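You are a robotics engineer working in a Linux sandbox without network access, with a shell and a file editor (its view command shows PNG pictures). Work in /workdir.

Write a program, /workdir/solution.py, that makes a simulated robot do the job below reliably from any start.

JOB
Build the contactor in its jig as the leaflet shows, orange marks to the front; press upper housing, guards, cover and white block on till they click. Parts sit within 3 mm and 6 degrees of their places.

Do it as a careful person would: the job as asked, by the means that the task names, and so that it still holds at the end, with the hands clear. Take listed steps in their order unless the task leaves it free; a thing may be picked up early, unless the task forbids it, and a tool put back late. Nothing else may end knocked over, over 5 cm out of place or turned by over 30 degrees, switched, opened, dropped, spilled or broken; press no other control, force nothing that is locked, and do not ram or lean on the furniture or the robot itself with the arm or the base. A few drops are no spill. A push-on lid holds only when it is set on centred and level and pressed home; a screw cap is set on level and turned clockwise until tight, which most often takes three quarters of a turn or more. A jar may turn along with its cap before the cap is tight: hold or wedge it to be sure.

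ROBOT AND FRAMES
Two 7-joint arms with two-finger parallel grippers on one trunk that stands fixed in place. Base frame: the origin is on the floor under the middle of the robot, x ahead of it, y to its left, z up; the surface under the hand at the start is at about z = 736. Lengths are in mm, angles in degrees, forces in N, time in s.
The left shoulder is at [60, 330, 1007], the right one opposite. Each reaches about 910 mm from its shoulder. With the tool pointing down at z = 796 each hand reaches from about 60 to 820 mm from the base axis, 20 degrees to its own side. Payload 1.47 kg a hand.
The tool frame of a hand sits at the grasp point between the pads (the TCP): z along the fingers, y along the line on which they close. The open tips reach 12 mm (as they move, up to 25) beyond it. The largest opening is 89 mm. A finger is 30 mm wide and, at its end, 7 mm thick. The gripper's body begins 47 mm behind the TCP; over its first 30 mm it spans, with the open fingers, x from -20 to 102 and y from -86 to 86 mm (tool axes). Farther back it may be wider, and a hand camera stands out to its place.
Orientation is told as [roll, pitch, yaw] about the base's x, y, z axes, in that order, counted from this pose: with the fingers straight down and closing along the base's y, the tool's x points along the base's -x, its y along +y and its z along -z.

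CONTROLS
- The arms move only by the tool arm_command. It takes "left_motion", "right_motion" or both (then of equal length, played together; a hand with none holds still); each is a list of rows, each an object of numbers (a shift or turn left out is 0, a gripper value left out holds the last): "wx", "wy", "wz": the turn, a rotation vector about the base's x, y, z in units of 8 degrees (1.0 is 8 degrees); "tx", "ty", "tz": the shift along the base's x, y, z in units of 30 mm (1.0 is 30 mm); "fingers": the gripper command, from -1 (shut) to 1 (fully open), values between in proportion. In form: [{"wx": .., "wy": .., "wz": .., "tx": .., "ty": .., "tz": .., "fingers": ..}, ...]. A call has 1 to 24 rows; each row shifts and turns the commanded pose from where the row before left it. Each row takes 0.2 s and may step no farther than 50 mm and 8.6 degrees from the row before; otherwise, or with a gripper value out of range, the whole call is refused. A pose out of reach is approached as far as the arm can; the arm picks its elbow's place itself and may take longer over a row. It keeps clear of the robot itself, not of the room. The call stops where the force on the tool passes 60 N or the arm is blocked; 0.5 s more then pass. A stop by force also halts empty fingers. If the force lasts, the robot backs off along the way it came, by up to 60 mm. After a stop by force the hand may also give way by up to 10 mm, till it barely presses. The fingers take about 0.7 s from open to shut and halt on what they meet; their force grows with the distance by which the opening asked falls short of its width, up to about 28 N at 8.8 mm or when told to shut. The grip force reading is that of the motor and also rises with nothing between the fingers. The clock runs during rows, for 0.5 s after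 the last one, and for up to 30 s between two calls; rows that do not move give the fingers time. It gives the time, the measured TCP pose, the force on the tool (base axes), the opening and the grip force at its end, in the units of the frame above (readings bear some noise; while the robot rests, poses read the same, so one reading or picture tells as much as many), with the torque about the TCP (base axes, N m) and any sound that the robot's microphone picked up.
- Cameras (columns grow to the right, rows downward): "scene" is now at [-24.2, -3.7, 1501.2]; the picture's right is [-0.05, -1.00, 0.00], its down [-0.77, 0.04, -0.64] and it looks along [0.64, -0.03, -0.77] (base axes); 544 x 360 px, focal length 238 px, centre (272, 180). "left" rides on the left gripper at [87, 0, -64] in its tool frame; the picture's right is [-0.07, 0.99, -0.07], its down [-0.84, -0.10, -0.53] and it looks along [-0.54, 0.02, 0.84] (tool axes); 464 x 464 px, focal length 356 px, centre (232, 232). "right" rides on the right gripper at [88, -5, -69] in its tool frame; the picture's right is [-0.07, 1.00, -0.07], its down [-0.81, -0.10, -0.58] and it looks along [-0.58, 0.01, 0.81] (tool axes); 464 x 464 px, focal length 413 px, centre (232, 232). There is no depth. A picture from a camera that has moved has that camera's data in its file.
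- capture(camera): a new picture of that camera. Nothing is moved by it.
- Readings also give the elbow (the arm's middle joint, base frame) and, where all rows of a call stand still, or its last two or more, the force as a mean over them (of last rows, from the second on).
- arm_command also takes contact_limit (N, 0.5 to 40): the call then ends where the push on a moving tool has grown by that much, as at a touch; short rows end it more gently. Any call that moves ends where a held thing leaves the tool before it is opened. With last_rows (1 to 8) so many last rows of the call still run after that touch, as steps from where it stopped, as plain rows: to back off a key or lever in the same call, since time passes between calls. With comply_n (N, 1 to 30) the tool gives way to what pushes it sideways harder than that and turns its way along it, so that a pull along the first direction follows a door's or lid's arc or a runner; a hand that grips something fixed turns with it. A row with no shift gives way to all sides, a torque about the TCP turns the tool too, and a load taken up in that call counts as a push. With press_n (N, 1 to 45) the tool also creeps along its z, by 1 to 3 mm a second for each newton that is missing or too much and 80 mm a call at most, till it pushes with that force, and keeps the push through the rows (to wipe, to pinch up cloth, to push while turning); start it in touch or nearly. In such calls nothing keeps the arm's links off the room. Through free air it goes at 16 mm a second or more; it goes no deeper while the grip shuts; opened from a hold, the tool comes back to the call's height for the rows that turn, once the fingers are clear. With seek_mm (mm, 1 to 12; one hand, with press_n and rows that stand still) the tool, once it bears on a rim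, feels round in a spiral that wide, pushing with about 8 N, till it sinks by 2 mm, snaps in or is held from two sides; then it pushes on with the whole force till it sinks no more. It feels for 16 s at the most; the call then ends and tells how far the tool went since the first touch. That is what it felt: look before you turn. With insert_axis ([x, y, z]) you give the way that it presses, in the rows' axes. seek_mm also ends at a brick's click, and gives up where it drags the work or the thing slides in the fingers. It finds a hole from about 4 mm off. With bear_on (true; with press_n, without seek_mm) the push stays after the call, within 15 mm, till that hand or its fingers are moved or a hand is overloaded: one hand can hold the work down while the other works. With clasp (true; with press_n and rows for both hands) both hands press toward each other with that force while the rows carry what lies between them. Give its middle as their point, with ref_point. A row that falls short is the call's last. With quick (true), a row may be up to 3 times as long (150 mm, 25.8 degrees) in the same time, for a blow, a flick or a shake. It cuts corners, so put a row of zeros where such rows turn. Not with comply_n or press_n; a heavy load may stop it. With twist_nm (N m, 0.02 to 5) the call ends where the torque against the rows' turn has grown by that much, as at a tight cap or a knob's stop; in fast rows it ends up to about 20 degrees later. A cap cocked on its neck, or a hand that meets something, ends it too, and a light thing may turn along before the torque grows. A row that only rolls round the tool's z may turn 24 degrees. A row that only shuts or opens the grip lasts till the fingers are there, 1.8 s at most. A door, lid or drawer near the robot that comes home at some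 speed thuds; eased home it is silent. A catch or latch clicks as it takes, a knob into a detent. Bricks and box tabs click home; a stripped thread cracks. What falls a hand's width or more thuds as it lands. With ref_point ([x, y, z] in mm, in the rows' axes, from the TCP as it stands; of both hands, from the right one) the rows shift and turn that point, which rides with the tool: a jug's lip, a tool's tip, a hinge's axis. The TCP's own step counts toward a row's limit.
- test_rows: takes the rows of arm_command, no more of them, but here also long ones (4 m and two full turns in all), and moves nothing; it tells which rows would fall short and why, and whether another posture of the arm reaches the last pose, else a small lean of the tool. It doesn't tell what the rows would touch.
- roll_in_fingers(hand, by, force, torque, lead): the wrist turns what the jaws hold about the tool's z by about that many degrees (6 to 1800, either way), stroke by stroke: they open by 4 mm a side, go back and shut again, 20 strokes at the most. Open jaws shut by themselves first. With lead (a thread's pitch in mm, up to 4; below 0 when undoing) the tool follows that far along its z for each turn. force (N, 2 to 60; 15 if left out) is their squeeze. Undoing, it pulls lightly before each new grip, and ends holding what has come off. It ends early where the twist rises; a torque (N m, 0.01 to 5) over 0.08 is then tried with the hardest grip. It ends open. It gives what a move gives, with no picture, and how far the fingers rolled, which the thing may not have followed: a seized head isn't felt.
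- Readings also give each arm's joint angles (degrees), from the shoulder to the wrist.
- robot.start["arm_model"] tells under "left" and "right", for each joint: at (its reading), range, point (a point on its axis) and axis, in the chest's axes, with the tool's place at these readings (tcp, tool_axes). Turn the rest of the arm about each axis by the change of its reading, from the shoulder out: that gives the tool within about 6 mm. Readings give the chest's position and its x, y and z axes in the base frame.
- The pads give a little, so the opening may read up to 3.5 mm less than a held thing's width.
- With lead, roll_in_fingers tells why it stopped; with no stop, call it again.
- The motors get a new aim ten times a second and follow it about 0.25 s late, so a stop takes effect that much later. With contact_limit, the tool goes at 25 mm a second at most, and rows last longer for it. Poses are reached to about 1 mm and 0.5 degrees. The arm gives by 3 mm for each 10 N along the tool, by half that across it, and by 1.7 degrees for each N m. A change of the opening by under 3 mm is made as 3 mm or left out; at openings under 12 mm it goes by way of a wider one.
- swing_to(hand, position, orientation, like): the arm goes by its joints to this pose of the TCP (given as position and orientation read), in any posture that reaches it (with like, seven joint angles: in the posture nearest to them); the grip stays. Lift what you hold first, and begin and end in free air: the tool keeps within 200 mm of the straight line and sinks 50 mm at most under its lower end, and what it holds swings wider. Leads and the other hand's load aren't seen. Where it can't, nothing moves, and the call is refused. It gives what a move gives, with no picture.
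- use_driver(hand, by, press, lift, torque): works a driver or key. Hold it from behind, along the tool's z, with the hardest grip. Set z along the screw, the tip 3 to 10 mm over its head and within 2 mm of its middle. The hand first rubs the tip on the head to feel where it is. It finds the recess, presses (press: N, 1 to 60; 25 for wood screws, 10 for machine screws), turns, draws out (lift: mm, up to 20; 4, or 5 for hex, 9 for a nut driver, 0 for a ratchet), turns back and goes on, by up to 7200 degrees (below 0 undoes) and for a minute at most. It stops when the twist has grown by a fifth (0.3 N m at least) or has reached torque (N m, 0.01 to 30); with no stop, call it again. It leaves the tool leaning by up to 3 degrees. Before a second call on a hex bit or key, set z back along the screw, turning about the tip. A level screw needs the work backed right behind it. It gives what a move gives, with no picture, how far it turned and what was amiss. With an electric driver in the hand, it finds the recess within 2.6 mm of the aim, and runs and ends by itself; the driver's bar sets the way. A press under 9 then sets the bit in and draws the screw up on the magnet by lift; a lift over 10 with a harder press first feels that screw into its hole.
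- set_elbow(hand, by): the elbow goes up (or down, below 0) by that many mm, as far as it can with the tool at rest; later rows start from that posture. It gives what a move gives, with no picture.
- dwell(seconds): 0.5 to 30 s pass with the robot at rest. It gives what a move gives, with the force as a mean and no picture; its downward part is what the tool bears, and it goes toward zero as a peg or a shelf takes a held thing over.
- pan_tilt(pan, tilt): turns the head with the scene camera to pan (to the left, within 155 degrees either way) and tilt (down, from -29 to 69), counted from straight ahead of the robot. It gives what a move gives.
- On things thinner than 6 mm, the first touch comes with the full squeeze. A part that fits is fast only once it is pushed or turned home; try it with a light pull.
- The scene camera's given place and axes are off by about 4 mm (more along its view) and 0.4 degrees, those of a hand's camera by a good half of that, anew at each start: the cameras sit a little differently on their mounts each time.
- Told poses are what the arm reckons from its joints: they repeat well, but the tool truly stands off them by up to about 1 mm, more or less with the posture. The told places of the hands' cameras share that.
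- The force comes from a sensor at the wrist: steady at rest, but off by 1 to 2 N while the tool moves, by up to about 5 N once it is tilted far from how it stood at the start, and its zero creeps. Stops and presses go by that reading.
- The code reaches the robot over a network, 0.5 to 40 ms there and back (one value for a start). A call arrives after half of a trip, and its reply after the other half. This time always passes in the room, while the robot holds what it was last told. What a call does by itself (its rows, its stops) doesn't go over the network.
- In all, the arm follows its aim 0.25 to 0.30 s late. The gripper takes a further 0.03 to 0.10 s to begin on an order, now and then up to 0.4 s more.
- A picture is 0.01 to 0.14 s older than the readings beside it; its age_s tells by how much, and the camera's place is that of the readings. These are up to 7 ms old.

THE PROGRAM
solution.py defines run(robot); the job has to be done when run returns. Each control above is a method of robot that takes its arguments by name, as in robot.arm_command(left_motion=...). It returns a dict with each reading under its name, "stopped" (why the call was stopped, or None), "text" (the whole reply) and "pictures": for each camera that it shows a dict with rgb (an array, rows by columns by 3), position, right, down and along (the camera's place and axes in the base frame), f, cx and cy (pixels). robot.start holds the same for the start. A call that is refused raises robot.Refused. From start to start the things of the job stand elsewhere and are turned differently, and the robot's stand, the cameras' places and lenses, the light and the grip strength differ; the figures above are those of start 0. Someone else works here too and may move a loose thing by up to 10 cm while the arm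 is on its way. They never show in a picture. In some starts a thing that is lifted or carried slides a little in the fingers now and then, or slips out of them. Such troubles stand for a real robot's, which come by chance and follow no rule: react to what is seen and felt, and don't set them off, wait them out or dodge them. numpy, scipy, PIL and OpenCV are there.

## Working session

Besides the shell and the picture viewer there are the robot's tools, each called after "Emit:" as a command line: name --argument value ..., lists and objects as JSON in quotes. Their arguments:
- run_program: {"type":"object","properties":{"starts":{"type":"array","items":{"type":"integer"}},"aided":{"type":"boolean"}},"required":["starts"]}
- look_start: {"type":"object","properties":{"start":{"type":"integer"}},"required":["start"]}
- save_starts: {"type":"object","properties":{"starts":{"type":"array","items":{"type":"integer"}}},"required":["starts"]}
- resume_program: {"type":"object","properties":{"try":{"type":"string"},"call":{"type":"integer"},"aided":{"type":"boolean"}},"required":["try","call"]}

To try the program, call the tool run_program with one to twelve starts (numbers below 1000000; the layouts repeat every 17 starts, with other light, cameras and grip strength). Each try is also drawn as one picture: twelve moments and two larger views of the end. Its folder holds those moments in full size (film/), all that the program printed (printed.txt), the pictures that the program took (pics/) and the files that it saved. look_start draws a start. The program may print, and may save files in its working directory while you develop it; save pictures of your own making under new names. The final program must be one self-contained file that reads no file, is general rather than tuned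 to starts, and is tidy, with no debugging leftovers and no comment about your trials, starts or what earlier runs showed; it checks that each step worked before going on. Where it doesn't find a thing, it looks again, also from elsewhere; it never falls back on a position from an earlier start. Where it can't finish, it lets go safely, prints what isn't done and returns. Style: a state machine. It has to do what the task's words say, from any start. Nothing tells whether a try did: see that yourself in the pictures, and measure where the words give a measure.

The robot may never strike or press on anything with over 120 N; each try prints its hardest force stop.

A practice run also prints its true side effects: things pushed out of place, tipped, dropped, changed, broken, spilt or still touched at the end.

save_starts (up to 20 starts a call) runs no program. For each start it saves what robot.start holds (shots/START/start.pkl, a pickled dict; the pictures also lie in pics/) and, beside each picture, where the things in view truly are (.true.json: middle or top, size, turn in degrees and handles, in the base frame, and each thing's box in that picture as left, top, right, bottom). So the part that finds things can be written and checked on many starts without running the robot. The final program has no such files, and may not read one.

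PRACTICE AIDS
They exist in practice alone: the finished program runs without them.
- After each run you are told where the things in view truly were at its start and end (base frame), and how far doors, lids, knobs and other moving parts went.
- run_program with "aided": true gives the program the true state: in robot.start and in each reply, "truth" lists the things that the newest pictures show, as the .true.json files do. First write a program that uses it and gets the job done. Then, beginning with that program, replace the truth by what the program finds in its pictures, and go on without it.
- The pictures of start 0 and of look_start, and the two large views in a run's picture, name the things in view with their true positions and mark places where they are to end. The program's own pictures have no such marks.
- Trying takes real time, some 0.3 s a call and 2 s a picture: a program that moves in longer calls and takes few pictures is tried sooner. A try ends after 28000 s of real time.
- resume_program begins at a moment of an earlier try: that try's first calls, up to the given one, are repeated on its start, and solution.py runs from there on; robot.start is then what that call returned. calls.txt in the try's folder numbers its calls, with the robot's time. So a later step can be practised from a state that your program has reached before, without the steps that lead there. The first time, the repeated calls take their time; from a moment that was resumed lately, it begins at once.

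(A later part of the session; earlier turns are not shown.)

Emit:
run_program --starts '[0]' --aided true

```text
start 0: the program ran to its end; ended at 323 s after 335 calls; force stops 0; side effects: none; picture: runs/004_start0/film.png
truly, at the start (base frame, mm): lower housing middle [660.0, 318.0, 752.0], turned 77.0 degrees; laminated core middle [559.0, 378.0, 754.0], turned 132.0 degrees; contactor coil middle [574.0, 312.0, 753.0], turned -26.0 degrees; return spring middle [531.0, 275.0, 763.0], turned -123.0 degrees; return spring middle [545.0, 233.0, 763.0], turned -85.0 degrees; armature middle [675.0, 203.0, 758.0], turned -68.0 degrees; contact bridge middle [523.0, -205.0, 746.0], turned 86.0 degrees; contact bridge middle [541.0, -247.0, 746.0], turned 39.0 degrees; contact bridge middle [559.0, -300.0, 746.0], turned -117.0 degrees; upper housing middle [667.0, -189.0, 766.0], turned 109.0 degrees; terminal guard middle [604.0, -370.0, 750.0], turned 153.0 degrees; terminal guard middle [644.0, -321.0, 750.0], turned -2.0 degrees; arc cover middle [700.0, -285.0, 758.0], turned 161.0 degrees; auxiliary block middle [572.0, -223.0, 751.0], turned 123.0 degrees; top parts tray middle [631.0, -259.0, 740.0], turned -63.0 degrees; magnet parts tray middle [615.0, 286.0, 743.0], turned -101.0 degrees
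truly, at the end (base frame, mm): lower housing middle [660.0, 318.0, 752.0], turned 77.0 degrees; laminated core middle [559.0, 378.0, 754.0], turned 132.0 degrees; contactor coil middle [574.0, 312.0, 753.0], turned -26.0 degrees; armature middle [675.0, 203.0, 758.0], turned -68.0 degrees; contact bridge middle [523.0, -205.0, 746.0], turned 86.0 degrees; contact bridge middle [541.0, -247.0, 746.0], turned 39.0 degrees; contact bridge middle [559.0, -300.0, 746.0], turned -117.0 degrees; upper housing middle [667.0, -189.0, 766.0], turned 109.0 degrees; terminal guard middle [604.0, -370.0, 750.0], turned 153.0 degrees; terminal guard middle [644.0, -321.0, 750.0], turned -2.0 degrees; arc cover middle [700.0, -285.0, 758.0], turned 161.0 degrees; auxiliary block middle [572.0, -223.0, 751.0], turned 123.0 degrees; magnet parts tray middle [615.0, 286.0, 743.0], turned -101.0 degrees; top parts tray middle [631.0, -259.0, 740.0], turned -63.0 degrees
0.2, -179.9] [-11.3, 44.8, 33.4, 81.4, -26.0, 61.7, 26.8] 250.0
terminal guard 180 0 [610.2, -371.6, 811.5] [-0.1, 0.0, -179.9] [-34.8, 31.5, 34.1, 107.4, -23.1, 48.1, 10.9] 253.1
arc cover 180 0 [704.8, -288.1, 818.6] [0.4, -0.2, -180.0] [-16.9, 47.9, 30.2, 77.7, -25.6, 61.4, 17.4] 256.0
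auxiliary block 180 0 [578.2, -225.5, 812.4] [-0.1, -0.2, -180.0] [-22.8, 28.2, 36.9, 113.0, -23.0, 46.4, 27.1] 258.4
jig 180 0 [661.6, 1.5, 838.6] [-0.1, 0.1, 180.0] [12.0, 56.6, 32.0, 58.9, -27.8, 71.0, 40.7] 261.9
contact bridge 180 -15 [551.5, -208.0, 809.9] [0.2, -15.0, -180.0] [-18.8, 34.8, 37.0, 102.2, -18.0, 65.2, 25.5] 267.8
upper housing 180 -15 [698.7, -191.8, 834.9] [0.1, -15.1, 179.9] [5.6, 72.7, 26.7, 24.1, -21.3, 100.0, 16.5] 270.4
terminal guard 180 -15 [633.5, -371.1, 814.5] [0.1, -15.1, 179.9] [-19.4, 44.2, 22.2, 79.9, -16.2, 74.4, 5.7] 273.7
arc cover 180 -15 [714.1, -299.9, 821.4] [-0.1, -14.8, 179.9] [-0.6, 76.1, 18.6, 18.8, -16.5, 100.8, 5.5] 276.9
auxiliary block 180 -15 [600.5, -225.5, 814.8] [0.0, -14.7, -179.6] [-6.2, 38.3, 20.8, 89.4, -10.5, 69.2, 16.7] 279.4
jig 180 -15 [664.0, -65.9, 828.6] [0.0, -14.9, 179.7] [18.2, 74.0, 17.8, 21.7, -10.8, 98.8, 25.1] 281.8
contact bridge 270 -20 [520.0, -238.7, 806.7] [0.1, -19.9, 90.0] [-0.3, 14.6, 5.2, 129.0, 30.4, 38.8, 70.4] 288.7
upper housing 270 -20 [664.6, -233.0, 832.7] [0.3, -19.8, 90.0] [1.1, 35.3, 2.5, 91.9, 22.8, 54.2, 79.3] 290.8
terminal guard 270 -20 [601.4, -403.0, 811.4] [0.0, -20.3, 90.6] [-13.2, 29.6, -1.5, 103.9, 25.2, 54.7, 58.8] 293.2
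arc cover 270 -20 [698.0, -319.7, 818.5] [0.1, -20.1, 90.1] [-5.4, 43.6, 0.1, 80.0, 23.0, 60.6, 72.4] 295.3
auxiliary block 270 -20 [569.1, -257.6, 811.7] [-0.2, -19.8, 89.7] [-0.5, 21.1, 2.4, 118.2, 28.2, 43.3, 70.9] 297.6
jig 270 -20 [630.7, -62.6, 828.8] [0.0, -19.8, 89.8] [16.1, 35.3, 4.7, 94.2, 22.4, 45.9, 95.1] 300.1
contact bridge 270 0 [520.1, -210.1, 807.5] [0.0, 0.1, 90.0] [14.6, 15.2, 0.0, 126.7, -0.2, 38.1, 104.8] 306.3
upper housing 270 0 [664.7, -201.1, 835.6] [0.1, 0.1, 90.0] [12.8, 36.4, -1.0, 87.9, 0.6, 55.8, 101.7] 308.6
terminal guard 270 0 [601.4, -374.9, 811.3] [0.0, 0.0, 90.1] [-2.2, 25.4, -2.8, 110.4, 1.7, 44.2, 84.0] 311.0
arc cover 270 0 [697.5, -290.9, 818.7] [0.1, 0.2, 90.0] [4.8, 41.9, -1.7, 81.6, 1.2, 56.6, 92.9] 313.1
auxiliary block 270 0 [570.2, -228.6, 812.2] [0.0, 0.1, 90.0] [12.3, 21.5, -1.0, 116.1, 0.4, 42.4, 101.0] 316.0
jig 270 0 [629.9, -23.7, 839.9] [0.0, 0.1, 90.1] [27.2, 42.0, 1.5, 77.7, -1.2, 60.2, 118.8] 319.3
```

```bash
cd /workdir && cat > dev/sheet.py <<'E'
import pickle,numpy as np,cv2,sys
V=pickle.load(open('runs/004_start0/views.pkl','rb'))
def proj(p,X):
    d=np.array(X,float)-p['position']
    z=d@p['along']; return np.stack([p['cx']+p['f']*(d@p['right'])/z,p['cy']+p['f']*(d@p['down'])/z],-1),z
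for name in set(v[0]['name'] for v in V):
    ims=[]
    for t,yaw,pitch,p in V:
        if t['name']!=name: continue
        uv,z=proj(p,t['centre'])
        r=np.linalg.norm(t['size'])/2*1.15 if name!='jig' else 105
        r=r*p['f']/z
        S=500
        k=2*r/S
        M=np.array([[-k,0,uv[0]+r],[0,-k,uv[1]+r]])
        im=cv2.warpAffine(p['rgb'],M,(S,S),flags=cv2.INTER_CUBIC|cv2.WARP_INVERSE_MAP)
        if name in('lower housing','arc cover','laminated core'): im=(255*(im/255.)**0.6).astype(np.uint8)
        im=np.ascontiguousarray(im[...,::-1]); cv2.putText(im,f'{yaw} {pitch}',(5,15),0,0.5,(0,255,255))
        ims.append(im)
    cv2.imwrite('view/p_%s.png'%name.replace(' ','_'),np.vstack([np.hstack(ims[i*3:i*3+3]) for i in range(3)]))
E
python3 dev/sheet.py; ls view
```

```text
l0.png
l1.png
p_arc_cover.png
p_armature.png
p_auxiliary_block.png
p_contact_bridge.png
p_contactor_coil.png
p_jig.png
p_laminated_core.png
p_lower_housing.png
p_return_spring.png
p_terminal_guard.png
p_upper_housing.png
scenes0.png
scenes1.png
```

View /workdir/view/p_lower_housing.png

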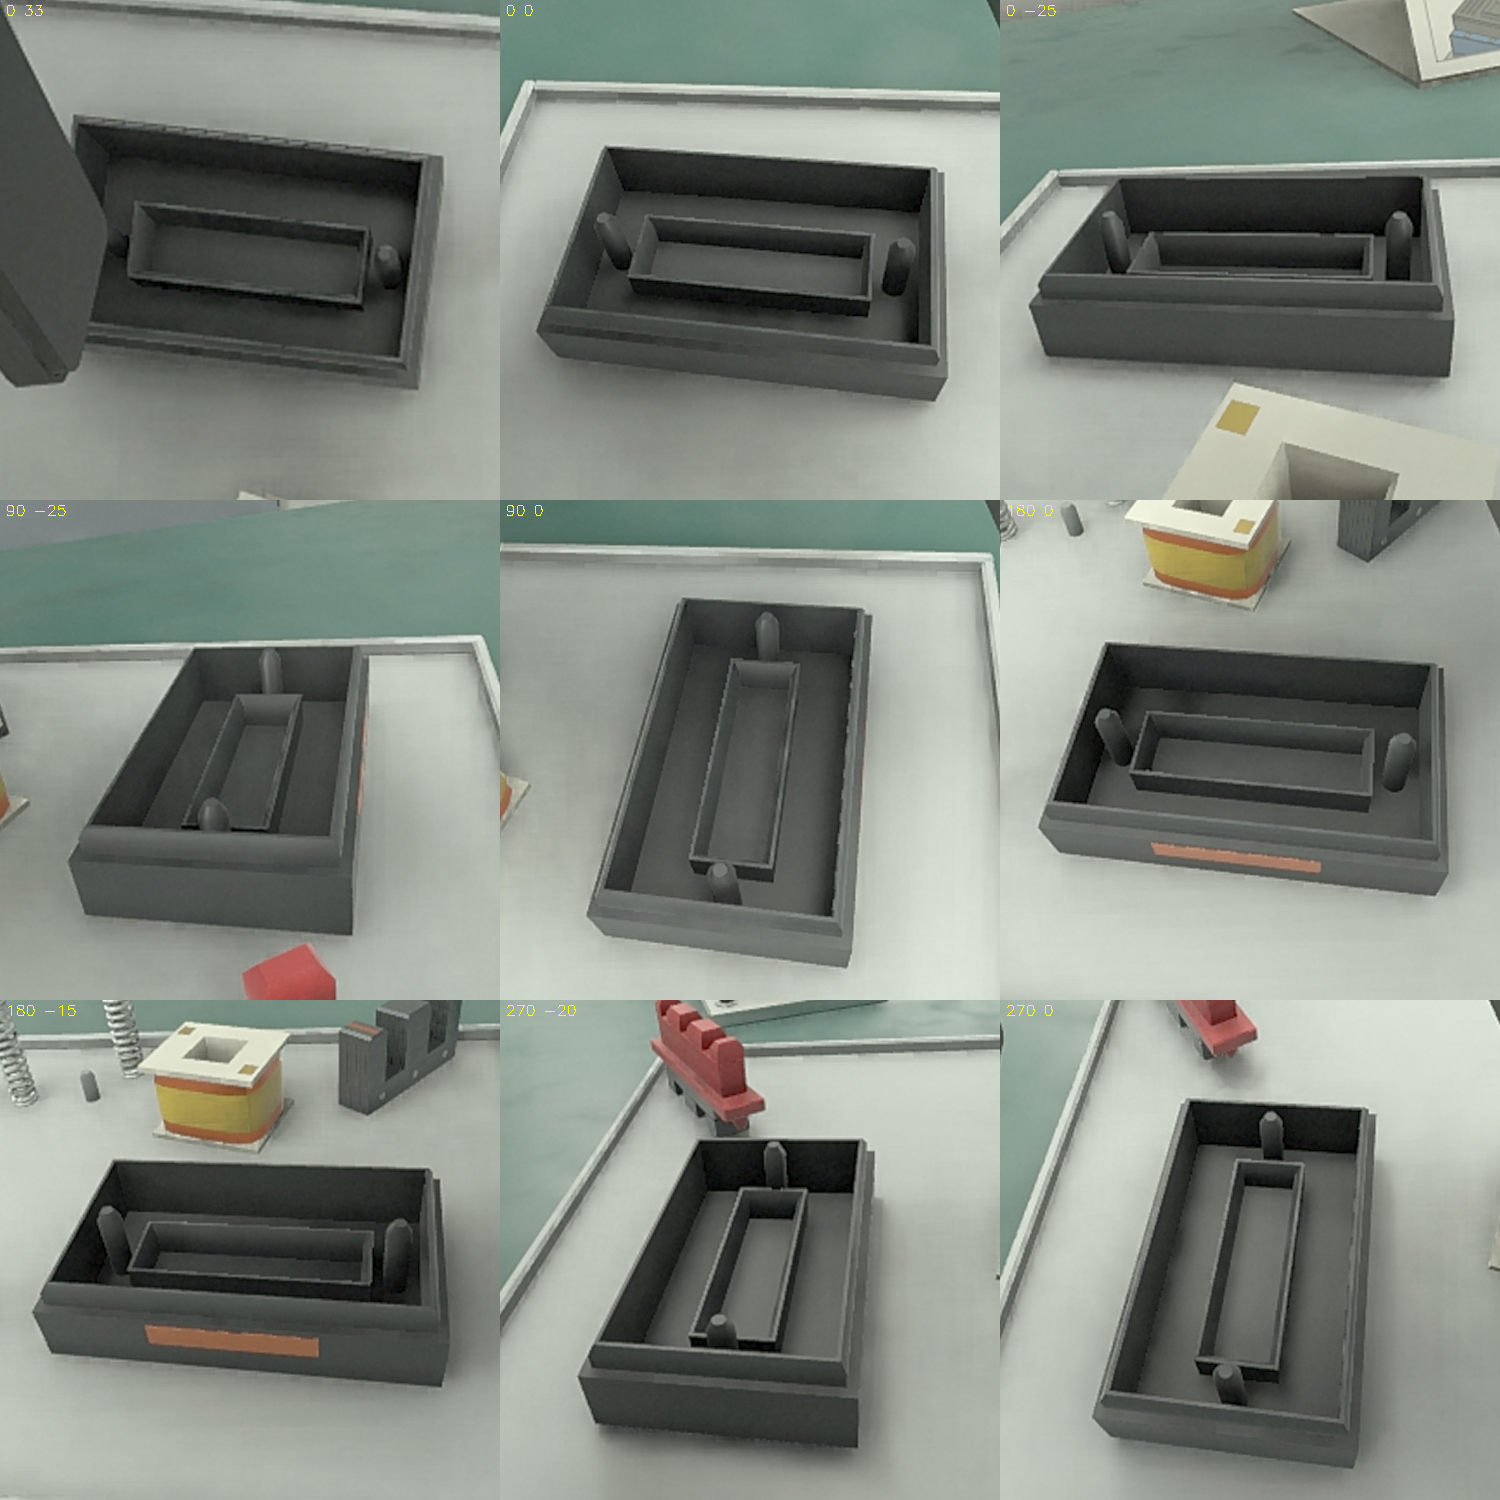

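View /workdir/view/p_jig.png

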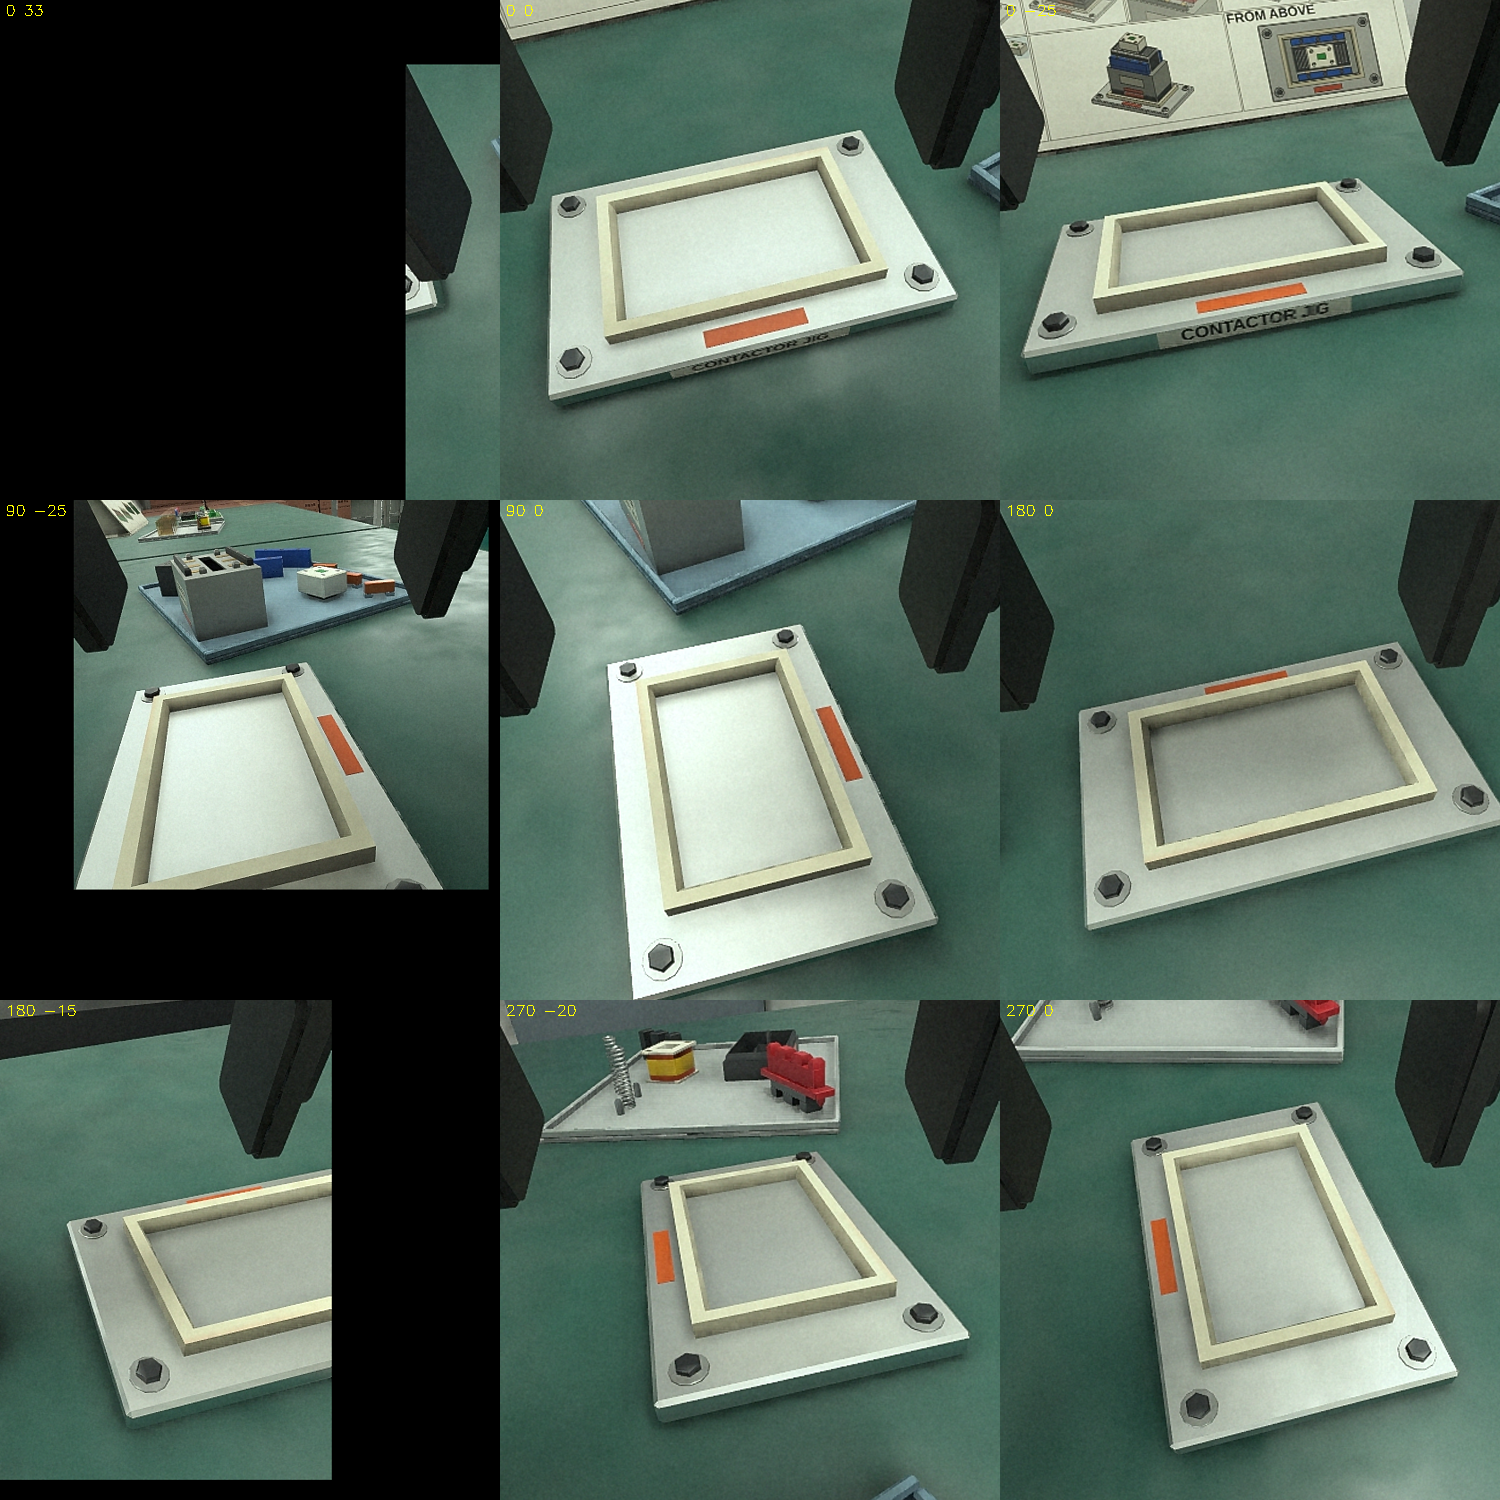

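View /workdir/view/p_upper_housing.png

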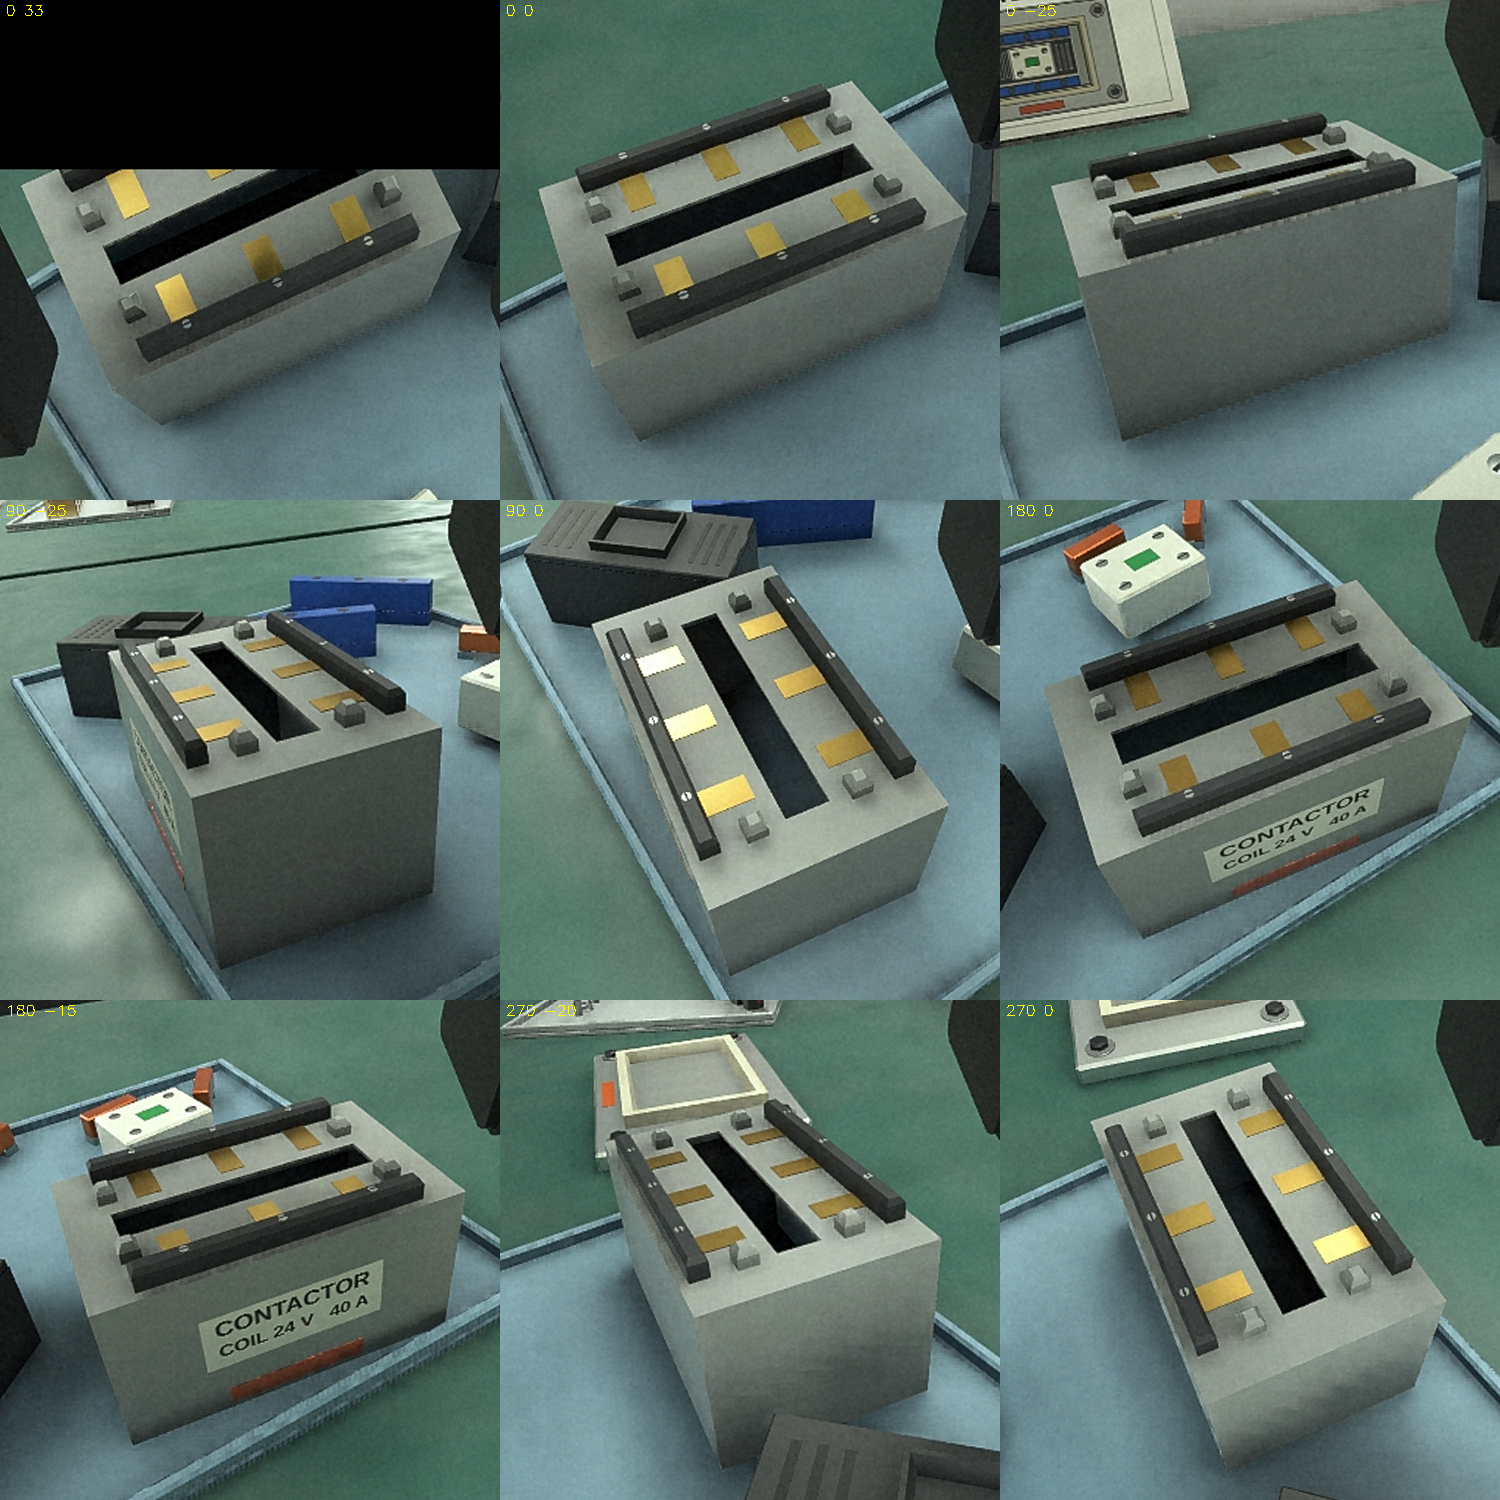

